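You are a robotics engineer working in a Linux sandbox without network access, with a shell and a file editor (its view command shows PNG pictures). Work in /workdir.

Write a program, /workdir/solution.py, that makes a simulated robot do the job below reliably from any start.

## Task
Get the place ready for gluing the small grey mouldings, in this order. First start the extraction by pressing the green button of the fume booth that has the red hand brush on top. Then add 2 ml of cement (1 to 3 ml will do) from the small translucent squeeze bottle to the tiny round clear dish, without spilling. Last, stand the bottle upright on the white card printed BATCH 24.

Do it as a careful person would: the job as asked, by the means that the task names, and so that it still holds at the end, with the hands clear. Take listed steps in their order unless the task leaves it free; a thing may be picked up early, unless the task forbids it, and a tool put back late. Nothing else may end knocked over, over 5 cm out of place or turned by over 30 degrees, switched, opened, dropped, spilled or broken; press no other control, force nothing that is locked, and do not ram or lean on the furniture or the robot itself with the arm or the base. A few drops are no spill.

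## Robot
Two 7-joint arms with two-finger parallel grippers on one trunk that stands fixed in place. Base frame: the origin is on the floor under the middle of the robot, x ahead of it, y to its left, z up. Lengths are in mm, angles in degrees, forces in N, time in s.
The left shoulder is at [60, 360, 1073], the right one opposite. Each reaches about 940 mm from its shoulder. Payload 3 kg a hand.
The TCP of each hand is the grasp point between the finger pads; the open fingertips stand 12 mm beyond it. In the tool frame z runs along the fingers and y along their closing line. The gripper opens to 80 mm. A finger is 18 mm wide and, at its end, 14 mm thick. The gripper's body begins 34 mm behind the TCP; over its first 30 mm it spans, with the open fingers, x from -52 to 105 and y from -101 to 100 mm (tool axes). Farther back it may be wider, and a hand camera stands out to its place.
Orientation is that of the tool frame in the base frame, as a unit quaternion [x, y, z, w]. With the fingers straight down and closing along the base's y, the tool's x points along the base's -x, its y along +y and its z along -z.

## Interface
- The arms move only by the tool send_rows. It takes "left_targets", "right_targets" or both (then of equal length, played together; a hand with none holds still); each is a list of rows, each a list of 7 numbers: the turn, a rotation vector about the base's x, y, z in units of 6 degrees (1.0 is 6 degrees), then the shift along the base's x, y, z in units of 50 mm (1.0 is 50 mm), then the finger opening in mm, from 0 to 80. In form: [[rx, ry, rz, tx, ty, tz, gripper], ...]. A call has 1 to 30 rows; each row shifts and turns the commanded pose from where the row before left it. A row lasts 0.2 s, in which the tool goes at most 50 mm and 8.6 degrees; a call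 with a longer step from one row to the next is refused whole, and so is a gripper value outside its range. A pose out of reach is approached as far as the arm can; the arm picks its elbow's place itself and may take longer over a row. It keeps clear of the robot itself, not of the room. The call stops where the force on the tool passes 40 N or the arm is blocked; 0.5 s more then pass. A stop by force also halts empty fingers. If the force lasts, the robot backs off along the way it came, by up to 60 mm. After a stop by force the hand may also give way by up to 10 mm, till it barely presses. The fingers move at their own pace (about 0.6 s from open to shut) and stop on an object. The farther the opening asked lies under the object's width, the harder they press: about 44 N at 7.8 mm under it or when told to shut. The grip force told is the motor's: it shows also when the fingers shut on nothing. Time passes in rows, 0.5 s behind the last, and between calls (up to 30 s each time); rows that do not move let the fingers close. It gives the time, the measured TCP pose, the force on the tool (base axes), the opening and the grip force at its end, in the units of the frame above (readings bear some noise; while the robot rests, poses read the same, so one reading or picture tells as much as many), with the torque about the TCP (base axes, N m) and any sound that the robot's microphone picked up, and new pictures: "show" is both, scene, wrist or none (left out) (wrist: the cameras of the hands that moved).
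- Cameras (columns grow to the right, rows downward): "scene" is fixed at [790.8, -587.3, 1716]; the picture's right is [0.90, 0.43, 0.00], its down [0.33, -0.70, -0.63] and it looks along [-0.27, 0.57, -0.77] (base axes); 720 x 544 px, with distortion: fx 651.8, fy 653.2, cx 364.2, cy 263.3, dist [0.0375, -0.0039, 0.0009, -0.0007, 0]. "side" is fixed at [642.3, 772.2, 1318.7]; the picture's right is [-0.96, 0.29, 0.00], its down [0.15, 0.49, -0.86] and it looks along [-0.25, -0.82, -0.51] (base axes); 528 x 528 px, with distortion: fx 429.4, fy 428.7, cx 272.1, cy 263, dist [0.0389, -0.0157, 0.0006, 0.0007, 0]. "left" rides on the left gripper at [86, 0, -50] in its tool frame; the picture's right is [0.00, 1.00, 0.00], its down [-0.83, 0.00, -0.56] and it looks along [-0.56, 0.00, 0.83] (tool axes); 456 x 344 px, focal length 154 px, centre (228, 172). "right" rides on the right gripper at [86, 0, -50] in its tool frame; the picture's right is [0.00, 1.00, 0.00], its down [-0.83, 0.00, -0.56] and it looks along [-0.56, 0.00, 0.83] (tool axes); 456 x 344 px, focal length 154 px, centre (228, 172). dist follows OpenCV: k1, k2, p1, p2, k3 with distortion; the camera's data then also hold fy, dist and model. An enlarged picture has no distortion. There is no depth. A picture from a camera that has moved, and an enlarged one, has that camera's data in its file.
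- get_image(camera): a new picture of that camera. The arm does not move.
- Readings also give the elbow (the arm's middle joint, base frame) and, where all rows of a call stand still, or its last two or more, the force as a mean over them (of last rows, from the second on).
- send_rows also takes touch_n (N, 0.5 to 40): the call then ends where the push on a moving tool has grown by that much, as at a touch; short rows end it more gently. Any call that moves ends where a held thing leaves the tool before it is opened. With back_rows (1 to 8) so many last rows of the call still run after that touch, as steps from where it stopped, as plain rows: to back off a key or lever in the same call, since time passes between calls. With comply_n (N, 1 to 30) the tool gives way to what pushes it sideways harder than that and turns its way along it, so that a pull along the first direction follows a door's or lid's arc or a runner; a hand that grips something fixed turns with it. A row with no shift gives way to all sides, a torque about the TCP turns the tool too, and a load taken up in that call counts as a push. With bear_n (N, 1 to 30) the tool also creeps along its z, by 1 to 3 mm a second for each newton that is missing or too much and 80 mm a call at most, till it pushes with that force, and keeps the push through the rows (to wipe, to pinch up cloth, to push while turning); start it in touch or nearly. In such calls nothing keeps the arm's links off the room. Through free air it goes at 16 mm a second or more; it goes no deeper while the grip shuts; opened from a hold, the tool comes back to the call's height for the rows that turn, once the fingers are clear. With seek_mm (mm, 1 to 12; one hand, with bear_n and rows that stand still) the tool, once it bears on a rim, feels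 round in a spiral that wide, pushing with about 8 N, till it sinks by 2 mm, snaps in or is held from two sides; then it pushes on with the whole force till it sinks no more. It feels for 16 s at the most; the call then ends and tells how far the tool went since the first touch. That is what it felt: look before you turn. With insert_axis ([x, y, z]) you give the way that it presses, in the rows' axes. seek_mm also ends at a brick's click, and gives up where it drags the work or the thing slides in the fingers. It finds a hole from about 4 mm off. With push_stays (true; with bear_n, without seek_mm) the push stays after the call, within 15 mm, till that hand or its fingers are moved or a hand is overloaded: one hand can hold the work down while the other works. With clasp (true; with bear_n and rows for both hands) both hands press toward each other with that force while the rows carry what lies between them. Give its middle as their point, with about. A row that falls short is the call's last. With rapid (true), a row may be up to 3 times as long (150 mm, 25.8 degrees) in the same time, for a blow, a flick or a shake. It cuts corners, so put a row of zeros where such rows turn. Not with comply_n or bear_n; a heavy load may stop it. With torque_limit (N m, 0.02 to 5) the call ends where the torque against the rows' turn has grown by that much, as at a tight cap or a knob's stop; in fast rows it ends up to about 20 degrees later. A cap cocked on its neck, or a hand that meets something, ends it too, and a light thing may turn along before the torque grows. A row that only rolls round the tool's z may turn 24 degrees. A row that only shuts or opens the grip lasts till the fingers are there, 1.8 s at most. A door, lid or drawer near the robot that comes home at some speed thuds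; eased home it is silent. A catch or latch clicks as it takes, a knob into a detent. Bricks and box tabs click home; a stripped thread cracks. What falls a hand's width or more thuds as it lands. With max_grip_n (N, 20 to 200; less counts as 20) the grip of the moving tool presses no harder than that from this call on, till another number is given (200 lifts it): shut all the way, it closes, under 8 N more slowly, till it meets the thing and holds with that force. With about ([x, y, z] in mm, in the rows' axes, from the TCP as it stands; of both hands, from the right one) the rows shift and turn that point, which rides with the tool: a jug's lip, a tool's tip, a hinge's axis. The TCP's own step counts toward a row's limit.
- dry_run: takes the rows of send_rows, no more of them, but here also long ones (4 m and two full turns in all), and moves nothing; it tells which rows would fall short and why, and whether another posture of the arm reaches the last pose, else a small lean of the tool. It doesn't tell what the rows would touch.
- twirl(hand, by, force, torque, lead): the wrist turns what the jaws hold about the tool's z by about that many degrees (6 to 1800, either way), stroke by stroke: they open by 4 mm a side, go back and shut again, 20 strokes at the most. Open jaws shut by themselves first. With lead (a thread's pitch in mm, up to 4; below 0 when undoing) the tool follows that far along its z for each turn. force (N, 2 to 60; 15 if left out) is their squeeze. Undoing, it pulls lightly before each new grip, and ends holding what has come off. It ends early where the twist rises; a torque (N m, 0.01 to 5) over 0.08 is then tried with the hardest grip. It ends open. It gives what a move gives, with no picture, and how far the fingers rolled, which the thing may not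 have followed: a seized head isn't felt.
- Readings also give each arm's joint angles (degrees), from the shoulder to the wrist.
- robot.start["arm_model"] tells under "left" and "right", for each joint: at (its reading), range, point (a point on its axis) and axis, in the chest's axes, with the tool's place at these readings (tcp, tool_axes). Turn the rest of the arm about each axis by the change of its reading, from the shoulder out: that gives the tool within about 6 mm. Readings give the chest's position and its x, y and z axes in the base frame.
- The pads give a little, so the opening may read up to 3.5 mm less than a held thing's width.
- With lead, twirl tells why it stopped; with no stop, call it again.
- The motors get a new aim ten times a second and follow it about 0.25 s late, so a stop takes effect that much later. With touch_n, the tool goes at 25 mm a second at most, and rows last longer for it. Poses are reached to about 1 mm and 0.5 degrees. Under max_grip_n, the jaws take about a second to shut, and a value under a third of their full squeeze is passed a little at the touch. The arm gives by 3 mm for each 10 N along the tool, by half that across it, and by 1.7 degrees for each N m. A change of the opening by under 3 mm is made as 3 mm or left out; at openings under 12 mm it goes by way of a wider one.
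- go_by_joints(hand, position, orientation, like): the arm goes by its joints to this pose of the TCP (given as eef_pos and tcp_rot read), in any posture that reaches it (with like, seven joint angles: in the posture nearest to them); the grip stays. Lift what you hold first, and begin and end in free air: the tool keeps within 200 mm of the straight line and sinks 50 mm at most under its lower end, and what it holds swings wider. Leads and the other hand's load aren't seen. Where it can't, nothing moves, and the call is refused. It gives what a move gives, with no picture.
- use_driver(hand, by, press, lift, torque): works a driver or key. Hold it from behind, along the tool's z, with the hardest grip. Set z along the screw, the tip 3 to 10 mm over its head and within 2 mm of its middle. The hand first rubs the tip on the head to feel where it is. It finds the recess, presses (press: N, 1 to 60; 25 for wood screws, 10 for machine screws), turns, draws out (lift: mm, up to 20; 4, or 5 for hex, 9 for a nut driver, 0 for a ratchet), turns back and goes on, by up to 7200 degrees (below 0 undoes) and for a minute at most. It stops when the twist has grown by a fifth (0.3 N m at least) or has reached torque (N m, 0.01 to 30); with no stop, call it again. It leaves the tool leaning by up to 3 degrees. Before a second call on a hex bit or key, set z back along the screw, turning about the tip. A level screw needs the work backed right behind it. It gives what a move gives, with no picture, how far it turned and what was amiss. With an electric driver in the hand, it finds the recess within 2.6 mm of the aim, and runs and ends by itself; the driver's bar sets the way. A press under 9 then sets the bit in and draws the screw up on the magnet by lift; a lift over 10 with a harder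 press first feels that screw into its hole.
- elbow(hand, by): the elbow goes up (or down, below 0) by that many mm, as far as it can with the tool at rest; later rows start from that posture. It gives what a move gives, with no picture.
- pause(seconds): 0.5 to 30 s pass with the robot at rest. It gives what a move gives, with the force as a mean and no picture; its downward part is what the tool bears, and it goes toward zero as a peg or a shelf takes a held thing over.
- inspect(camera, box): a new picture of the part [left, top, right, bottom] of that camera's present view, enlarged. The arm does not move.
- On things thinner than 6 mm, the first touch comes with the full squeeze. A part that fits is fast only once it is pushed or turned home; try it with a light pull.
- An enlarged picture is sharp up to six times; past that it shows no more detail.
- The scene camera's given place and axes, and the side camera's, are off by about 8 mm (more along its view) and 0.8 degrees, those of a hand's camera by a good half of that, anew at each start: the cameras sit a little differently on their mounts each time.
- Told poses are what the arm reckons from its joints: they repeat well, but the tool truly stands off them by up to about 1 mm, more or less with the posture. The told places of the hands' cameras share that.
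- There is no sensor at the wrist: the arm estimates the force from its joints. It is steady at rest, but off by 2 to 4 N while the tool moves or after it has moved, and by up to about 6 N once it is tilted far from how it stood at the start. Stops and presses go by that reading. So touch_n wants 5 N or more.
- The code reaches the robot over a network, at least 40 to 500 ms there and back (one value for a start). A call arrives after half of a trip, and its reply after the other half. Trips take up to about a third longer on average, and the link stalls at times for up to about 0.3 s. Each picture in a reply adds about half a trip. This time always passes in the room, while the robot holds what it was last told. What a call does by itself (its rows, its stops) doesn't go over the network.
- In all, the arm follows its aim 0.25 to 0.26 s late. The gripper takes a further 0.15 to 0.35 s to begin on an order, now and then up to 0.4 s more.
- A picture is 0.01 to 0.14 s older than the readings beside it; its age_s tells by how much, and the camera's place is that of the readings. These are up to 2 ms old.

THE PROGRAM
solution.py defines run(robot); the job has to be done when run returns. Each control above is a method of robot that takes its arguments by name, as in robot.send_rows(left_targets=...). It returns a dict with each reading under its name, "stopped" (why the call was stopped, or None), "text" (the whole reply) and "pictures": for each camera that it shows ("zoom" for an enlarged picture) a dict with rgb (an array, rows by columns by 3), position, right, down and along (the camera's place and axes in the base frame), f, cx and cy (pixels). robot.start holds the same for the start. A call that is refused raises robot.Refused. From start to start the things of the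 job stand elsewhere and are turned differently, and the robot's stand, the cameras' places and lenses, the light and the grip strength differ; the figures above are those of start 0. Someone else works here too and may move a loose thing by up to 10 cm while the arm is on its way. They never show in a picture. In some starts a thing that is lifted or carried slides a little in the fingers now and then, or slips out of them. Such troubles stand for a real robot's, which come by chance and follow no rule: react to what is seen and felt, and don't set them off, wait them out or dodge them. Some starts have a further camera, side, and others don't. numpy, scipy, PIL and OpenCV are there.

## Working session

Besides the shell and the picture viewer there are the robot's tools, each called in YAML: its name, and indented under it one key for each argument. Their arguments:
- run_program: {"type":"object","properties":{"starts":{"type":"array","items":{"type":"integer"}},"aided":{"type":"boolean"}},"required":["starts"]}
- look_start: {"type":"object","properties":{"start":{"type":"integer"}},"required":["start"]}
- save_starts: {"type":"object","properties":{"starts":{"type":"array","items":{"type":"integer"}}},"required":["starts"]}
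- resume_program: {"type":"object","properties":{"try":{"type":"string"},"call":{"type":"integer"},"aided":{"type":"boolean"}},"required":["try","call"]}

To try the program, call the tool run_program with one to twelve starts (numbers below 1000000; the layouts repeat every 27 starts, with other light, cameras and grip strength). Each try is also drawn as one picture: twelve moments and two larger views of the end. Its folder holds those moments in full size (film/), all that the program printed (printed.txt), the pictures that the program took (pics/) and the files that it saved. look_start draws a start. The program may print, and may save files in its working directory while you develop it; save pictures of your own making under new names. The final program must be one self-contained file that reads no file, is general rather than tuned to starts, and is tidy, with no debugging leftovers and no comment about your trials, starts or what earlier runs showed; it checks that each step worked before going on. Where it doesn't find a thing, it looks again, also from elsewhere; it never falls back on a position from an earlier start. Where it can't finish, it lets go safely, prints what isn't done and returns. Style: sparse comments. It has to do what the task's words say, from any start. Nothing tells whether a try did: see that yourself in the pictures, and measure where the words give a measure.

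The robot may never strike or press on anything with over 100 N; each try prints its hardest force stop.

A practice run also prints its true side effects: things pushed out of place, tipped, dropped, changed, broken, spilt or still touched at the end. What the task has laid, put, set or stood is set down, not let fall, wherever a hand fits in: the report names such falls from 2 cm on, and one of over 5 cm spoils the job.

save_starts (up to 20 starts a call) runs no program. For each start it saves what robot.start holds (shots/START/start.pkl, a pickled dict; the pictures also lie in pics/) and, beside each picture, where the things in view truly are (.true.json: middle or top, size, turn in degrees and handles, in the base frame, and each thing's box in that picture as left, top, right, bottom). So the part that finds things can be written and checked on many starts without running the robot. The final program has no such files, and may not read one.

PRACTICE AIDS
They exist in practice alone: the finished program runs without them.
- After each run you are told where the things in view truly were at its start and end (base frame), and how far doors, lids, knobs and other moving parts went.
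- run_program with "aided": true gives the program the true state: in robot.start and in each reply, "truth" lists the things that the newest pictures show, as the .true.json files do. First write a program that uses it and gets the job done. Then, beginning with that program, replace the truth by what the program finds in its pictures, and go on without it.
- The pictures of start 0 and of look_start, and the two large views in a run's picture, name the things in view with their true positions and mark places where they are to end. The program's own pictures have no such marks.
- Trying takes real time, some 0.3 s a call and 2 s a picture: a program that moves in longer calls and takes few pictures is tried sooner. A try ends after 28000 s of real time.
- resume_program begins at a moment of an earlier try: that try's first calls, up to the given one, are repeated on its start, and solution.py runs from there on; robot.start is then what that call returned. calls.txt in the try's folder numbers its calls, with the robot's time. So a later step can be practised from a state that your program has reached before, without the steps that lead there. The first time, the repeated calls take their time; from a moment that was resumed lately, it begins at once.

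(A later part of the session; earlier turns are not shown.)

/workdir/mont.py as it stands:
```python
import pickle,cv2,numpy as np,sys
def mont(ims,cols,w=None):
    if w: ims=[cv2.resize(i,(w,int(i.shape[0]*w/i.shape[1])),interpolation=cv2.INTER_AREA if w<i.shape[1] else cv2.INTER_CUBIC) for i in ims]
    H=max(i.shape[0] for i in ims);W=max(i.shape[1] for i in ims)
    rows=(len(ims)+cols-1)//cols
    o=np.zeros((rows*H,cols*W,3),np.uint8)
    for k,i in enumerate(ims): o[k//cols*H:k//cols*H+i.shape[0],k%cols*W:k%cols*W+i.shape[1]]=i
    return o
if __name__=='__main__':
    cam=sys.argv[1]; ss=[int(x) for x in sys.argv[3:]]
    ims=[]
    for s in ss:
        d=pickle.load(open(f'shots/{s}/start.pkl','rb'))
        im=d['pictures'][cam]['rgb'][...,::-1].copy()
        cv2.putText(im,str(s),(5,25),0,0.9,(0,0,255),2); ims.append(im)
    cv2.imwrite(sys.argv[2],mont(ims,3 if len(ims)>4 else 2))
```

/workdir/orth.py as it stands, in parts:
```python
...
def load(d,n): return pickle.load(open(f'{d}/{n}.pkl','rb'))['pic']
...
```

View /workdir/view/a.png

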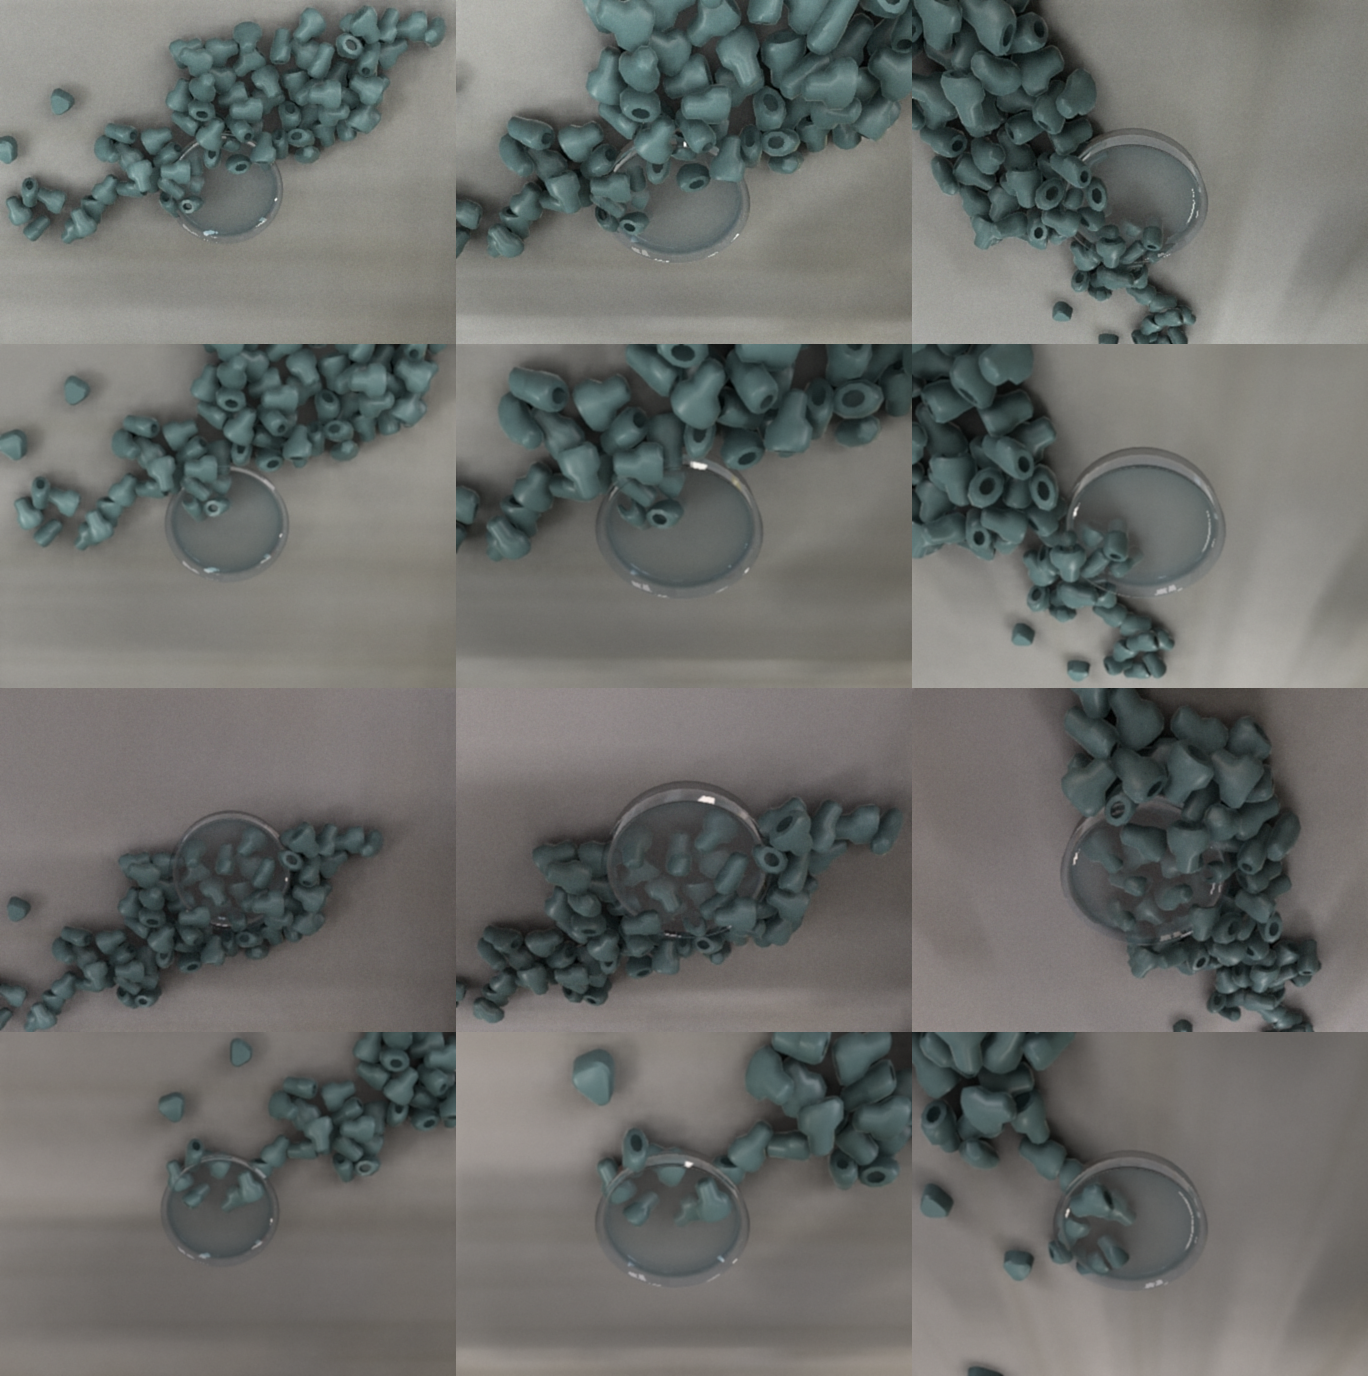

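```bash
cd /workdir && ls -la && cat lib0.py && cat kin.py && cat orth.py
```

```text
total 120
drwxr-xr-x  7 agent agent 4096 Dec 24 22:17 .
drwxr-xr-x 22 root  root  4096 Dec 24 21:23 ..
-rw-r--r--  1 agent agent 1169 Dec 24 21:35 e1.py
-rw-r--r--  1 agent agent  996 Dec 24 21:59 e10.py
-rw-r--r--  1 agent agent 2007 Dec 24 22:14 e11.py
-rw-r--r--  1 agent agent  741 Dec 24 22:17 e12.py
-rw-r--r--  1 agent agent  666 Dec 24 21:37 e2.py
-rw-r--r--  1 agent agent  314 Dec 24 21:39 e3.py
-rw-r--r--  1 agent agent  327 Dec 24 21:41 e4.py
-rw-r--r--  1 agent agent  398 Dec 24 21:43 e5.py
-rw-r--r--  1 agent agent  427 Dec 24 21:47 e6.py
-rw-r--r--  1 agent agent 1250 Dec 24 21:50 e7.py
-rw-r--r--  1 agent agent  233 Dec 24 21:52 e8.py
-rw-r--r--  1 agent agent  799 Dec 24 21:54 e9.py
-rw-r--r--  1 agent agent 1404 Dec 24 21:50 kin.py
-rw-r--r--  1 agent agent  734 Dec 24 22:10 lev1.py
-rw-r--r--  1 agent agent 3120 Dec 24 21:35 lib0.py
-rw-r--r--  1 agent agent  240 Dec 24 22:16 mk.py
-rw-r--r--  1 agent agent  807 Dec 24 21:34 mont.py
-rw-r--r--  1 agent agent  175 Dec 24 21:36 mp.py
-rw-r--r--  1 agent agent 1100 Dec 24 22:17 orth.py
-rw-r--r--  1 agent agent  557 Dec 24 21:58 ov.py
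drwxr-xr-x  2 agent agent 4096 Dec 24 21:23 pics
drwxr-xr-x 19 agent agent 4096 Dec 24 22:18 runs
drwxr-xr-x 42 agent agent 4096 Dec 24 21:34 shots
-rw-r--r--  1 agent agent 3861 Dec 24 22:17 solution.py
drwxr-xr-x  3 agent agent 4096 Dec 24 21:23 start0
-rw-r--r--  1 agent agent  777 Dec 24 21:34 tab.py
drwxr-xr-x  2 agent agent 4096 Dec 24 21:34 view
import numpy as np, cv2, pickle, json
from scipy.spatial.transform import Rotation as Rot
np.set_printoptions(precision=1,suppress=True,linewidth=200)
def unit(v):
    v=np.asarray(v,float); return v/np.linalg.norm(v)
def proj(c,P):
    d=np.asarray(P,float)-c['position']
    z=d@c['along']; x=d@c['right']/z; y=d@c['down']/z
    if c.get('dist') is not None:
        k1,k2,p1,p2,k3=c['dist']; r=x*x+y*y; g=1+k1*r+k2*r*r+k3*r**3
        x,y=x*g+2*p1*x*y+p2*(r+2*x*x), y*g+p1*(r+2*y*y)+2*p2*x*y
    return np.stack([c['cx']+c['f']*x,c['cy']+c.get('fy',c['f'])*y],-1)
def toolR(yaw,pitch,roll=0):
    # pitch 0: fingers down; yaw: heading of fingers; camera behind at roll 0
    R0=np.diag([-1.,1,-1])
    return (Rot.from_euler('z',yaw,degrees=True)*Rot.from_euler('y',-pitch,degrees=True)).as_matrix()@R0@Rot.from_euler('z',roll,degrees=True).as_matrix()
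class B:
    def __init__(s,robot):
        s.r=robot; s.st=robot.start; s.grip={h:min(80,s.st[h+'_opening']) for h in('left','right')}; s.n=0
        s.truth=robot.start.get('truth')
    def upd(s,o):
        if 'left_eef_pos' in o: s.st=o
        if o.get('truth'): s.truth=o['truth']
        return o
    def thing(s,n):
        T=s.truth['things'] if isinstance(s.truth,dict) else s.truth
        for t in T:
            if n in t['name']: return t
    def pose(s,h): return np.array(s.st[h+'_eef_pos']),Rot.from_quat(s.st[h+'_tcp_rot']).as_matrix()
    def rows(s,h,p,R=None,grip=None,v=40,w=7):
        p0,R0=s.pose(h)
        if R is None: R=R0
        if p is None: p=p0
        if grip is not None: s.grip[h]=grip
        rv=np.degrees(Rot.from_matrix(R@R0.T).as_rotvec()); d=np.array(p)-p0
        n=max(1,int(np.ceil(max(np.linalg.norm(d)/v,np.linalg.norm(rv)/w))))
        return [[*(rv/n/6),*(d/n/50),s.grip[h]]]*n
    def move(s,h,p=None,R=None,grip=None,v=40,w=7,**k):
        rows=s.rows(h,p,R,grip,v,w)
        for i in range(0,len(rows),30):
            o=s.upd(s.r.send_rows(**{h+'_targets':[[float(x) for x in r] for r in rows[i:i+30]]},**k))
            if o['stopped']: print('STOP',o['stopped']); break
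        s.show(h); return o
    def show(s,h):
        o=s.st; print('t',o['time'],h,o[h+'_eef_pos'],o[h+'_tcp_rot'],'F',o[h+'_force'],'op',o[h+'_opening'],'gf',o[h+'_grip_force'],'q',o[h+'_joint angles'])
    def hold(s,h,grip,n=4,**k):
        s.grip[h]=grip
        o=s.upd(s.r.send_rows(**{h+'_targets':[[0,0,0,0,0,0,grip]]*n},**k)); s.show(h); return o
    def save(s,name,pic):
        pickle.dump({'pic':pic,'st':{k:v for k,v in s.st.items() if k!='pictures'},'truth':s.truth},open(name+'.pkl','wb'))
    def img(s,cam,name=None):
        o=s.upd(s.r.get_image(camera=cam)); p=o['pictures'][cam]
        if name: s.save(name,p)
        return p
    def zoom(s,cam,box,name=None):
        o=s.upd(s.r.inspect(camera=cam,box=[int(x) for x in box])); p=o['pictures']['zoom']
        if name: s.save(name,p)
        return p
    def zoom_at(s,cam,c,P,half,name=None):
        u,v=proj(c,P); H,W=c['rgb'].shape[:2]
        u=np.clip(u,half,W-half); v=np.clip(v,half,H-half)
        return s.zoom(cam,[u-half,v-half,u+half,v+half],name)
import numpy as np
from scipy.spatial.transform import Rotation as Rot
def rod(a,t):
    K=np.array([[0,-a[2],a[1]],[a[2],0,-a[0]],[-a[1],a[0],0]]); return np.eye(3)+np.sin(t)*K+(1-np.cos(t))*K@K
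class Chain:
    def __init__(s,start,h):
        m=start['arm_model'][h]; s.at=np.array(m['at']); s.lim=np.array(m['range'])
        s.P=np.array(m['point'])+start['chest position']; s.A=np.array(m['axis']); s.A/=np.linalg.norm(s.A,axis=1)[:,None]
        s.t=np.array(m['tcp'])+start['chest position']; s.T=Rot.from_matrix(np.array(m['tool_axes']).T).as_matrix()
    def fk(s,q):
        R=np.eye(3);o=np.zeros(3);P=np.zeros((7,3));A=np.zeros((7,3))
        for i in range(7):
            P[i]=R@s.P[i]+o;A[i]=R@s.A[i]
            R=R@rod(s.A[i],np.radians(q[i]-s.at[i]));o=P[i]-R@s.P[i]
        return R@s.t+o,R@s.T,P,A
    def step(s,q,p,R,n=3,W=np.ones(7)):
        for _ in range(n):
            t,T,P,A=s.fk(q)
            J=np.r_[np.cross(A,t-P).T/300,A.T]*W
            e=np.r_[(p-t)/300,Rot.from_matrix(R@T.T).as_rotvec()]
            q=q+W*np.degrees(J.T@np.linalg.solve(J@J.T+1e-4*np.eye(6),e))
        return q
    def follow(s,q,p,R,W=np.ones(7)):
        t,T,_,_=s.fk(q); rv=Rot.from_matrix(R@T.T).as_rotvec()
        n=int(max(np.linalg.norm(p-t)/20,np.linalg.norm(rv)/0.07))+1
        for k in range(1,n+1): q=s.step(q,t+(p-t)*k/n,Rot.from_rotvec(rv*k/n).as_matrix()@T,2,W)
        return q
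import pickle,cv2,numpy as np
from lib0 import *
def load(d,n): return pickle.load(open(f'{d}/{n}.pkl','rb'))['pic']
def ortho(c,x0,x1,y0,y1,res=1,z=750):
    X,Y=np.meshgrid(np.arange(x1,x0,-res),np.arange(y1,y0,-res),indexing='ij')
    P=np.stack([X,Y,np.full(X.shape,z)],-1).astype(float); uv=proj(c,P).astype(np.float32)-0.5
    im=cv2.remap(c['rgb'],uv[...,0],uv[...,1],cv2.INTER_CUBIC); H,W=c['rgb'].shape[:2]
    ok=(uv[...,0]>0)&(uv[...,0]<W-1)&(uv[...,1]>0)&(uv[...,1]<H-1)&((P-c['position'])@c['along']>0)
    return im,ok
if __name__=='__main__':
    outs=[]
    for s in ('s0','s3'):
        o=None
        for t in ('00','01','10','11'):
            im,ok=ortho(load('runs/014_start1',f'{s}_{t}'),200,1000,-300,800,1)
            if o is None: o=np.zeros_like(im)
            o[ok]=im[ok]
        for x in range(200,1000,100): cv2.putText(o,str(x),(0,1000-x),0,.5,(255,0,0)); o[1000-x-1,:25]=255,0,0
        for y in range(-200,800,100): cv2.putText(o,str(y),(800-y,15),0,.5,(255,0,0)); o[:25,800-y]=255,0,0
        outs.append(o)
    cv2.imwrite('view/a.png',np.hstack(outs)[...,::-1])
```

```bash
cd /workdir && cat e12.py; cat mk.py; cat mp.py; cat lev1.py; cat tab.py; ls runs; ls shots/0 shots/0/pics; cat shots/0/pics/*scene.true.json | head -100
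```

```text
def att(psi,th): return toolR(psi,th,180)
def run(robot):
    b=B(robot); show=b.show; b.show=lambda h:None
    dish=np.array(b.thing('dish')['centre']); h='left'
    b.move(h,dish+[10,0,130],att(180,0)); b.zoom_at(h,b.img(h),dish,38,'top')
    b.move(h,dish+[40,0,70],att(180,-25)); b.zoom_at(h,b.img(h),dish,60,'low')
    b.move(h,dish+[0,0,130],att(180,0)); b.move(h,dish+[0,-40,130],att(90,0))
    b.move(h,dish+[0,-40,70],att(90,-25)); b.zoom_at(h,b.img(h),dish,60,'low2')
    if abs(dish[0]-685)<2:
        b.move(h,dish+[0,0,130],att(180,0),grip=0)
        for P in ([680,350],[670,10],[650,30]):
            b.move(h,[*P,820],att(180,0)); b.move(h,[*P,750],att(180,0),v=2,touch_n=6); print(P,b.pose(h)[0][2]-762); b.move(h,[*P,860])
import sys,cv2,pickle
from mont import mont
out,cols,w,d=sys.argv[1],int(sys.argv[2]),int(sys.argv[3]),sys.argv[4]
cv2.imwrite(out,mont([pickle.load(open(f'{d}/{f}.pkl','rb'))['pic']['rgb'][...,::-1] for f in sys.argv[5:]],cols,w or None))
import sys,cv2,glob
from mont import mont
out,cols,w=sys.argv[1],int(sys.argv[2]),int(sys.argv[3])
cv2.imwrite(out,mont([cv2.imread(f) for f in sys.argv[4:]],cols,w or None))
import pickle,sys,cv2,numpy as np,glob
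fs=sorted(glob.glob(sys.argv[1]+'/m*.pkl'))
G=[cv2.cvtColor(pickle.load(open(f,'rb'))['pic']['rgb'],cv2.COLOR_RGB2GRAY).astype(np.float32) for f in fs]
def sub(r):
    y,x=np.unravel_index(r.argmax(),r.shape); f=lambda a,b,c:0.5*(a-c)/(a-2*b+c)
    return x+f(*r[y,x-1:x+2]),y+f(*r[y-1:y+2,x])
prev=None
for g in G:
    x,y=sub(cv2.matchTemplate(g,G[0][75:165,165:290],cv2.TM_CCOEFF_NORMED)); dx=int(round(x-165))
    col=g[340:440,195+dx:215+dx].mean(1); d=np.diff(col); k=d.argmin(); w=-d[k-2:k+3]; e=340+(w*np.arange(k-2,k+3)).sum()/w.sum()
    L=(e-(y-75))/(226*528/456/42)
    print(round(L,2), None if prev is None else round((L-prev)*np.pi*20.2**2/1000/np.cos(np.radians(11)),2)); prev=L
import json,pickle,glob,sys
for s in range(40):
    d=pickle.load(open(f'shots/{s}/start.pkl','rb'))
    T={}
    for f in glob.glob(f'shots/{s}/pics/*.true.json'):
        for t in json.load(open(f))['things']:
            T.setdefault(t['name'],t)
    o=f'{s:2d} '
    for n,t in T.items():
        if n in('cone peg','plain-headed moulding') or 'beige' in n: continue
        o+=f"{n.replace('green start button of the','GB').replace('squeeze bottle of plastic cement','bot').replace('clear cement dish','dish').replace('batch card','card').replace(' fume booth','')}={[int(x) for x in t['centre']]}{t.get('yaw','') if 'card' in n else ''}{t.get('axis','')} "
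    print(o, 'L',d['left_eef_pos'],'R',d['right_eef_pos'],list(d['pictures']),d['pictures']['scene']['position'])
002_start1
004_start2
005_start2
006_start2
007_start2
008_start2
009_start5
010_start2
011_start2
012_start2
013_start2
014_start1
014_start7
015_start1
015_start14
015_start23
015_start3
shots/0:
pics
start.pkl

shots/0/pics:
000_left.json
000_left.png
000_left.true.json
000_right.json
000_right.png
000_right.true.json
000_scene.json
000_scene.png
000_scene.true.json
000_side.json
000_side.png
000_side.true.json
{"time_s": 0.0, "things": [{"name": "green start button of the left fume booth", "centre": [844.0, -213.0, 898.0], "handles": [[836.0, -213.0, 898.0]], "moves": "slides", "axis": [1.0, 0.0, 0.0], "now": -0.0, "shut_open": [0.0, 4.0], "box": [517, 465, 533, 490]}, {"name": "squeeze bottle of plastic cement", "centre": [516.0, 381.0, 791.0], "size": [42.0, 42.0, 83.0], "yaw": 38.0, "tilt": 0, "foot_top_z": [750.0, 833.0], "box": [430, 160, 452, 197]}, {"name": "clear cement dish", "centre": [544.0, 109.0, 753.0], "size": [34.0, 34.0, 7.0], "yaw": -112.0, "tilt": 0, "foot_top_z": [750.0, 757.0], "box": [393, 278, 411, 295]}, {"name": "batch card", "centre": [329.0, 236.0, 751.0], "size": [127.0, 76.0, 2.0], "yaw": -166.0, "tilt": 0, "foot_top_z": [750.0, 752.0], "box": [296, 191, 364, 225]}, {"name": "beige tray of sorted mouldings", "centre": [667.0, -641.0, 759.0], "size": [200.0, 230.0, 18.0], "yaw": -96.0, "tilt": 0, "foot_top_z": [750.0, 768.0]}, {"name": "cone peg", "centre": [586.0, 204.0, 752.0], "size": [11.0, 6.0, 13.0], "yaw": 150.0, "tilt": 82, "foot_top_z": [748.0, 756.0], "box": [438, 256, 446, 261]}, {"name": "cone peg", "centre": [606.0, 220.0, 752.0], "size": [11.0, 6.0, 13.0], "yaw": -70.0, "tilt": 82, "foot_top_z": [748.0, 756.0]}, {"name":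 "cone peg", "centre": [602.0, 201.0, 752.0], "size": [11.0, 6.0, 13.0], "yaw": 160.0, "tilt": 82, "foot_top_z": [748.0, 756.0], "box": [446, 259, 452, 265]}, {"name": "cone peg", "centre": [594.0, 188.0, 752.0], "size": [11.0, 6.0, 13.0], "yaw": -30.0, "tilt": 82, "foot_top_z": [748.0, 756.0], "box": [438, 265, 445, 270]}, {"name": "cone peg", "centre": [586.0, 173.0, 752.0], "size": [11.0, 6.0, 13.0], "yaw": 70.0, "tilt": 82, "foot_top_z": [748.0, 756.0], "box": [432, 268, 440, 274]}, {"name": "cone peg", "centre": [620.0, 222.0, 752.0], "size": [11.0, 6.0, 13.0], "yaw": 10.0, "tilt": 82, "foot_top_z": [748.0, 756.0], "box": [458, 256, 464, 262]}, {"name": "cone peg", "centre": [615.0, 195.0, 752.0], "size": [11.0, 6.0, 13.0], "yaw": -10.0, "tilt": 82, "foot_top_z": [748.0, 756.0], "box": [450, 266, 456, 271]}, {"name": "cone peg", "centre": [607.0, 181.0, 752.0], "size": [11.0, 6.0, 13.0], "yaw": 25.0, "tilt": 82, "foot_top_z": [748.0, 756.0], "box": [445, 269, 450, 275]}, {"name": "cone peg", "centre": [632.0, 208.0, 752.0], "size": [11.0, 6.0, 13.0], "yaw": -120.0, "tilt": 82, "foot_top_z": [748.0, 756.0], "box": [460, 262, 467, 268]}, {"name": "plain-headed moulding", "centre": [650.0, 277.0, 754.0], "size": [18.0, 13.0, 7.0], "yaw": -65.0, "tilt": 0, "foot_top_z": [750.0, 757.0], "box": [481, 240, 488, 248]}, {"name": "cone peg", "centre": [609.0, 163.0, 752.0], "size": [11.0, 6.0, 13.0], "yaw": -140.0, "tilt": 82, "foot_top_z": [748.0, 756.0], "box": [441, 274, 446, 281]}]}
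```

```bash
cd /workdir && python tab.py | cut -c1-260 | head -28; python - <<'E'
import pickle
d=pickle.load(open('shots/0/start.pkl','rb'))
print(d.keys()); print(d['arm_model']); print({k:(v if k!='rgb' else v.shape) for k,v in d['pictures']['left'].items()}); print({k:(v if k!='rgb' else v.shape) for k,v in d['pictures']['scene'].items()})
E
```

```text
 0 GB left=[844, -213, 898][1.0, 0.0, 0.0] bot=[516, 381, 791] dish=[544, 109, 753] card=[329, 236, 751]-166.0  L [453.8, 288.4, 1127.3] R [395.1, -613.1, 1033.8] ['scene', 'right', 'left', 'side'] [ 790.8 -587.3 1716. ]
 1 GB left=[844, -213, 898][1.0, 0.0, 0.0] bot=[570, 122, 791] dish=[685, 395, 753] card=[362, 191, 751]153.0 red stop button of the left=[844, -219, 985][1.0, 0.0, 0.0] big blue parts bin=[639, -307, 790] fan speed knob of the left=[841, -219, 820][1.0, 0.0, 
 2 GB left=[844, -213, 898][1.0, 0.0, 0.0] bot=[562, 254, 791] dish=[473, 316, 753] card=[364, 299, 751]97.0 red stop button of the left=[844, -219, 985][1.0, 0.0, 0.0] big blue parts bin=[639, -307, 790] black-headed moulding=[654, -55, 754] fan speed knob of
 3 GB left=[894, -213, 898][1.0, 0.0, 0.0] bot=[632, 341, 791] dish=[745, 388, 753] card=[408, 274, 751]162.0 red stop button of the left=[894, -219, 985][1.0, 0.0, 0.0] big blue parts bin=[689, -307, 790] fan speed knob of the left=[891, -219, 820][1.0, 0.0, 
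 4 GB left=[844, -163, 898][1.0, 0.0, 0.0] bot=[523, 483, 791] dish=[522, 130, 753] card=[468, 240, 751]-62.0 red stop button of the left=[844, -169, 985][1.0, 0.0, 0.0] fan speed knob of the left=[841, -169, 820][1.0, 0.0, 0.0] big blue parts bin=[639, -257, 
 5 GB left=[844, -213, 898][1.0, 0.0, 0.0] bot=[568, 270, 791] dish=[638, 97, 753] card=[450, 183, 751]156.0 red stop button of the left=[844, -219, 985][1.0, 0.0, 0.0] sheet of paper with paint spots=[908, 405, 1060] big blue parts bin=[639, -307, 790] small 
 6 GB left=[894, -363, 898][1.0, 0.0, 0.0] bot=[597, 59, 791] dish=[785, 255, 753] card=[363, 234, 751]28.0 sheet of paper with paint spots=[958, 255, 1060] square yellow-rimmed tray=[726, 463, 760]  L [618.2, 268.5, 1111.6] R [351.5, -661.9, 1092.2] ['scene',
 7 GB left=[411, -783, 898][0.71, -0.71, 0.0] bot=[536, -177, 791] dish=[388, -242, 753] card=[482, 11, 751]17.0 red stop button of the left=[407, -787, 985][0.71, -0.71, 0.0] black-headed moulding=[425, -548, 754]  L [476.7, -91.5, 1095.9] R [441.6, -520.0, 1
 8 GB left=[894, -263, 898][1.0, 0.0, 0.0] bot=[609, 203, 791] dish=[810, 221, 753] card=[415, 310, 751]154.0  L [527.6, 240.0, 1096.2] R [383.5, -627.6, 1137.9] ['scene', 'right', 'left', 'side'] [ 608.8 -811.6 1687.2]
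 9 GB left=[794, -163, 898][1.0, 0.0, 0.0] bot=[461, 362, 791] dish=[420, 270, 753] card=[310, 366, 751]4.0 red stop button of the left=[794, -169, 985][1.0, 0.0, 0.0] small moulding=[611, 401, 752] sheet of paper with paint spots=[858, 455, 1060] big blue par
10 GB left=[894, -163, 898][1.0, 0.0, 0.0] bot=[622, 393, 791] dish=[784, 321, 753] card=[528, 222, 751]-87.0  L [468.0, 369.8, 1137.7] R [411.3, -590.0, 1082.0] ['scene', 'right', 'left', 'side'] [ 625.2 -674.7 1744.9]
11 GB left=[794, -163, 898][1.0, 0.0, 0.0] bot=[548, 447, 791] dish=[561, 377, 753] card=[331, 387, 751]129.0 red stop button of the left=[794, -169, 985][1.0, 0.0, 0.0] fan speed knob of the left=[791, -169, 820][1.0, 0.0, 0.0] black-headed moulding=[604, -5,
12 GB left=[894, -213, 898][1.0, 0.0, 0.0] bot=[593, 116, 791] dish=[677, 122, 753] card=[468, 440, 751]100.0 small moulding=[724, 333, 752]  L [593.9, 341.5, 1049.3] R [570.1, -250.0, 1121.0] ['scene', 'right', 'left', 'side'] [ 897.8  748.5 1545.2]
13 GB left=[844, -263, 898][1.0, 0.0, 0.0] bot=[596, 289, 791] dish=[507, 90, 753] card=[387, 335, 751]67.0 sheet of paper with paint spots=[908, 355, 1060]  L [589.1, 304.5, 1120.8] R [384.6, -626.4, 1063.9] ['scene', 'right', 'left', 'side'] [ 993.  -778.3 1
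14 GB left=[844, -163, 898][1.0, 0.0, 0.0] bot=[585, 164, 791] dish=[649, 461, 753] card=[388, 247, 751]77.0 red stop button of the left=[844, -169, 985][1.0, 0.0, 0.0] big blue parts bin=[639, -257, 790] black-headed moulding=[654, -5, 754] fan speed knob of 
15 GB left=[844, -263, 898][1.0, 0.0, 0.0] bot=[520, 344, 791] dish=[732, 264, 753] card=[391, 217, 751]-21.0 sheet of paper with paint spots=[908, 355, 1060] small moulding=[661, 301, 752]  L [578.6, 286.8, 1104.3] R [392.9, -616.0, 1074.8] ['scene', 'right',
16 GB left=[844, -213, 898][1.0, 0.0, 0.0] bot=[603, 337, 791] dish=[761, 370, 753] card=[447, 321, 751]-57.0 red stop button of the left=[844, -219, 985][1.0, 0.0, 0.0] fan speed knob of the left=[841, -219, 820][1.0, 0.0, 0.0] big blue parts bin=[639, -307, 
17 GB left=[844, -213, 898][1.0, 0.0, 0.0] bot=[521, 411, 791] dish=[543, 294, 753] card=[513, 189, 751]80.0  L [560.6, 281.1, 1029.7] R [406.6, -597.1, 1056.1] ['scene', 'right', 'left', 'side'] [ 695.6 -862.3 1537.4]
18 GB left=[844, -263, 898][1.0, 0.0, 0.0] bot=[555, 85, 791] dish=[589, 212, 753] card=[321, 189, 751]64.0 red stop button of the left=[844, -269, 985][1.0, 0.0, 0.0] sheet of paper with paint spots=[908, 355, 1060] big blue parts bin=[639, -357, 790]  L [605
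19 GB left=[894, -213, 898][1.0, 0.0, 0.0] bot=[615, 403, 791] dish=[784, 274, 753] card=[458, 172, 751]-73.0 red stop button of the left=[894, -219, 985][1.0, 0.0, 0.0] big blue parts bin=[689, -307, 790] fan speed knob of the left=[891, -219, 820][1.0, 0.0, 
20 GB left=[844, -213, 898][1.0, 0.0, 0.0] bot=[527, 436, 791] dish=[713, 93, 753] card=[300, 258, 751]168.0 red stop button of the left=[844, -219, 985][1.0, 0.0, 0.0] fan speed knob of the left=[841, -219, 820][1.0, 0.0, 0.0] black-headed moulding=[654, -55,
21 GB left=[844, -213, 898][1.0, 0.0, 0.0] bot=[570, 308, 791] dish=[533, 406, 753] card=[308, 385, 751]-85.0 red stop button of the left=[844, -219, 985][1.0, 0.0, 0.0] sheet of paper with paint spots=[908, 405, 1060] black-headed moulding=[654, -55, 754] fan
22 GB left=[844, -213, 898][1.0, 0.0, 0.0] bot=[597, 381, 791] dish=[704, 92, 753] card=[325, 336, 751]35.0  L [475.8, 323.1, 1102.3] R [399.8, -607.2, 1096.2] ['scene', 'right', 'left', 'side'] [ 810.6 -742.2 1656.7]
23 GB left=[894, -213, 898][1.0, 0.0, 0.0] bot=[550, 242, 791] dish=[753, 345, 753] card=[492, 436, 751]-118.0 black-headed moulding=[668, 33, 754]  L [486.5, 273.4, 1063.4] R [411.8, -589.0, 1070.4] ['scene', 'right', 'left', 'side'] [ 789.1  673.2 1675.9]
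24 GB left=[894, -163, 898][1.0, 0.0, 0.0] bot=[665, 434, 791] dish=[771, 317, 753] card=[445, 314, 751]82.0 red stop button of the left=[894, -169, 985][1.0, 0.0, 0.0]  L [477.3, 296.6, 1066.7] R [578.0, -87.3, 1133.2] ['scene', 'right', 'left', 'side'] [ 558
25 GB left=[844, -263, 898][1.0, 0.0, 0.0] bot=[552, 236, 791] dish=[734, 201, 753] card=[377, 284, 751]38.0 red stop button of the left=[844, -269, 985][1.0, 0.0, 0.0] big blue parts bin=[639, -357, 790] fan speed knob of the left=[841, -269, 820][1.0, 0.0, 0
26 GB left=[894, -263, 898][1.0, 0.0, 0.0] bot=[653, 319, 791] dish=[605, 19, 753] card=[460, 386, 751]130.0 red stop button of the left=[894, -269, 985][1.0, 0.0, 0.0] big blue parts bin=[689, -357, 790] black-headed moulding=[704, -105, 754]  L [480.1, 258.2
27 GB left=[844, -213, 898][1.0, 0.0, 0.0] bot=[516, 381, 791] dish=[544, 109, 753] card=[329, 236, 751]-166.0 sheet of paper with paint spots=[908, 405, 1060]  L [582.1, 256.9, 1125.1] R [395.2, -613.4, 1028.6] ['scene', 'right', 'left', 'side'] [ 681.  -907.
dict_keys(['stopped', 'text', 'time', 'left_eef_pos', 'left_tcp_rot', 'left_force', 'left_torque', 'left_opening', 'left_grip_force', 'left_joint angles', 'left_elbow', 'right_eef_pos', 'right_tcp_rot', 'right_force', 'right_torque', 'right_opening', 'right_grip_force', 'right_joint angles', 'right_elbow', 'chest position', 'chest axes', 'pictures', 'arm_model'])
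{'left': {'at': [4.23, -28.28, 5.33, 138.5, 2.61, 69.68, 7.9], 'range': [[-164.0, 164.0], [-99.0, 99.0], [-164.0, 164.0], [6.0, 174.0], [-164.0, 164.0], [-33.0, 179.0], [-209.0, 119.0]], 'point': [[60.0, 360.0, 0.0], [60.0, 360.0, 0.0], [-89.3, 371.1, 278.3], [-17.7, 358.1, 317.2], [366.7, 300.2, 261.3], [366.7, 300.2, 261.3], [453.9, 288.0, 154.3]], 'axis': [[0.0, 0.0, -1.0], [0.0738, 0.9973, 0.0], [0.4725, -0.035, -0.8806], [0.1551, 0.9869, 0.044], [-0.9288, 0.1305, 0.3469], [0.1396, 0.9902, 0.0013], [-0.0006, -0.0012, 1.0]], 'slides': [False, False, False, False, False, False, False], 'tcp': [453.9, 288.1, 54.3], 'tool_axes': [[-1.0, 0.0021, -0.0005], [0.0021, 1.0, 0.0012], [0.0006, 0.0012, -1.0]]}, 'right': {'at': [-33.77, -19.55, -3.19, 145.32, -1.33, 54.2, -36.0], 'range': [[-164.0, 164.0], [-99.0, 99.0], [-164.0, 164.0], [6.0, 174.0], [-164.0, 164.0], [-33.0, 179.0], [-209.0, 119.0]], 'point': [[60.0, -360.0, 0.0], [60.0, -360.0, 0.0], [-27.9, -301.2, 297.8], [34.1, -348.2, 325.3], [324.0, -561.2, 167.7], [324.0, -561.2, 167.7], [395.2, -612.9, 60.7]], 'axis': [[0.0, 0.0, 1.0], [0.5558, 0.8313, 0.0], [-0.2782, 0.186, 0.9424], [0.5986, 0.8009, 0.0186], [0.6562, -0.4768, -0.5849], [0.5878, 0.809, -0.0001], [0.0, -0.0002, -1.0]], 'slides': [False, False, False, False, False, False, False], 'tcp': [395.2, -613.0, -39.3], 'tool_axes': [[-1.0, 0.0, 0.0], [0.0, 1.0, -0.0002], [0.0, -0.0002, -1.0]]}}
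{'position': array([ 367.3,  288.2, 1178.2]), 'right': array([ 7.e-04,  1.e+00, -2.e-04]), 'down': array([ 8.268e-01, -5.000e-04,  5.625e-01]), 'along': array([ 5.625e-01, -5.000e-04, -8.268e-01]), 'f': 154.5, 'cx': 228.0, 'cy': 172.0, 'age_s': 0.035, 'rgb': (344, 456, 3)}
{'position': array([ 790.8, -587.3, 1716. ]), 'right': array([0.9019, 0.432 , 0.    ]), 'down': array([ 0.3338, -0.6969, -0.6348]), 'along': array([-0.2742,  0.5725, -0.7727]), 'f': 651.8, 'cx': 364.2, 'cy': 263.3, 'fy': 653.2, 'dist': array([ 0.0375, -0.0039,  0.0009, -0.0007,  0.    ]), 'model': 'radial', 'age_s': 0.07, 'rgb': (544, 720, 3)}
```

View /workdir/start0/pics/000_scene.png

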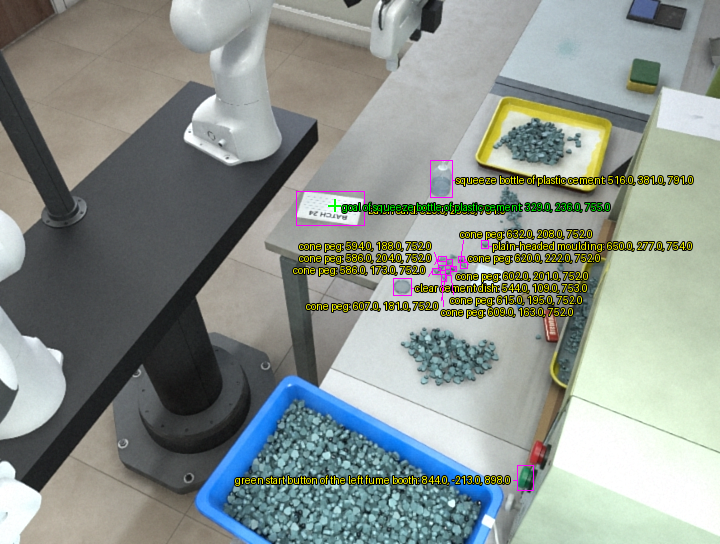

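```bash
cd /workdir && python orth.py && cat e11.py && ls runs/014_start1
```

```text
def att(psi,th): return toolR(psi,th,180)
def goa(b,h,p,psi,th,cur,**k):
    p0=b.pose(h)[0]; n=int(max(abs(psi-cur[0]),abs(th-cur[1]))//45)+1
    for i in range(1,n+1):
        o=b.move(h,p0+(np.array(p)-p0)*i/n,att(cur[0]+(psi-cur[0])*i/n,cur[1]+(th-cur[1])*i/n),**k)
    cur[:]=psi,th; return o
def run(robot):
    b=B(robot); show=b.show; b.show=lambda h:None
    t=b.thing('green start'); bt=np.array(t['handles'][0]); u=unit(t['axis']); v=np.cross([0,0,1],u); yaw=np.degrees(np.arctan2(u[1],u[0]))
    def tiles(h,name,n=2):
        c=b.img(h,name+'_full')
        for i in range(n):
            for j in range(n):
                b.zoom(h,[456*i/n,300*j/n-(0 if j==0 else 22),456*(i+1)/n,300*j/n-(0 if j==0 else 22)+344/n],f'{name}_{i}{j}')
    cur=[180,0]; h='right'
    th=75 if abs(yaw)<10 else 60
    p=bt-u*230; p[2]=1100
    goa(b,h,p,360+yaw,55,cur,grip=0); show(h)
    c=b.img(h,'booth'); b.zoom_at(h,c,bt+[0,0,40],45,'bz0'); b.zoom_at(h,c,bt+u*330+v*280+[0,0,200],60,'brush')
    R=att(360+yaw,th); tip=R@[6,0,12]
    goa(b,h,bt-u*90-tip+[0,0,30],360+yaw,th,cur); show(h)
    c=b.img(h,'near'); b.zoom_at(h,c,bt,40,'bz1')
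    b.move(h,bt-u*15-tip,R); 
    o=b.move(h,bt+u*12-tip,R,v=2,touch_n=12); print(o['text'][:60],[l for l in o['text'].split('\n') if 'eft_' not in l and 'right_' not in l], o.keys()); show(h); print(b.pose(h)[0]+tip-bt)
    c=b.img(h,'in'); print(b.thing('green start'))
    o=b.move(h,bt-u*90-tip+[0,0,30],R); print([l for l in o['text'].split('\n') if 'eft_' not in l and 'right_' not in l])
    o=b.upd(robot.pause(seconds=1)); print([l for l in o['text'].split('\n') if 'eft_' not in l and 'right_' not in l])
    b.zoom_at(h,b.img(h),bt,40,'bz2')
    goa(b,h,p,360+yaw,55,cur); goa(b,h,[350,-600,1120],180,0,cur)
    h='left'; cur=[180,0]; o=bt*[1,1,0]
    for k,(a,s,z,psi,th) in enumerate([(-400,470,1120,180,0),(-300,620,1060,270,0),(-320,300,1060,270,45),(-320,380,1060,110,-10)]):
        goa(b,h,o+u*a+v*s+[0,0,z],psi+yaw,th,cur); show(h); tiles(h,f's{k}')
booth.pkl
brush.pkl
bz0.pkl
bz1.pkl
bz2.pkl
calls.txt
film
film.png
in.pkl
near.pkl
pics
printed.txt
s0_00.pkl
s0_01.pkl
s0_10.pkl
s0_11.pkl
s0_full.pkl
s1_00.pkl
s1_01.pkl
s1_10.pkl
s1_11.pkl
s1_full.pkl
s2_00.pkl
s2_01.pkl
s2_10.pkl
s2_11.pkl
s2_full.pkl
s3_00.pkl
s3_01.pkl
s3_10.pkl
s3_11.pkl
s3_full.pkl
solution.py
```

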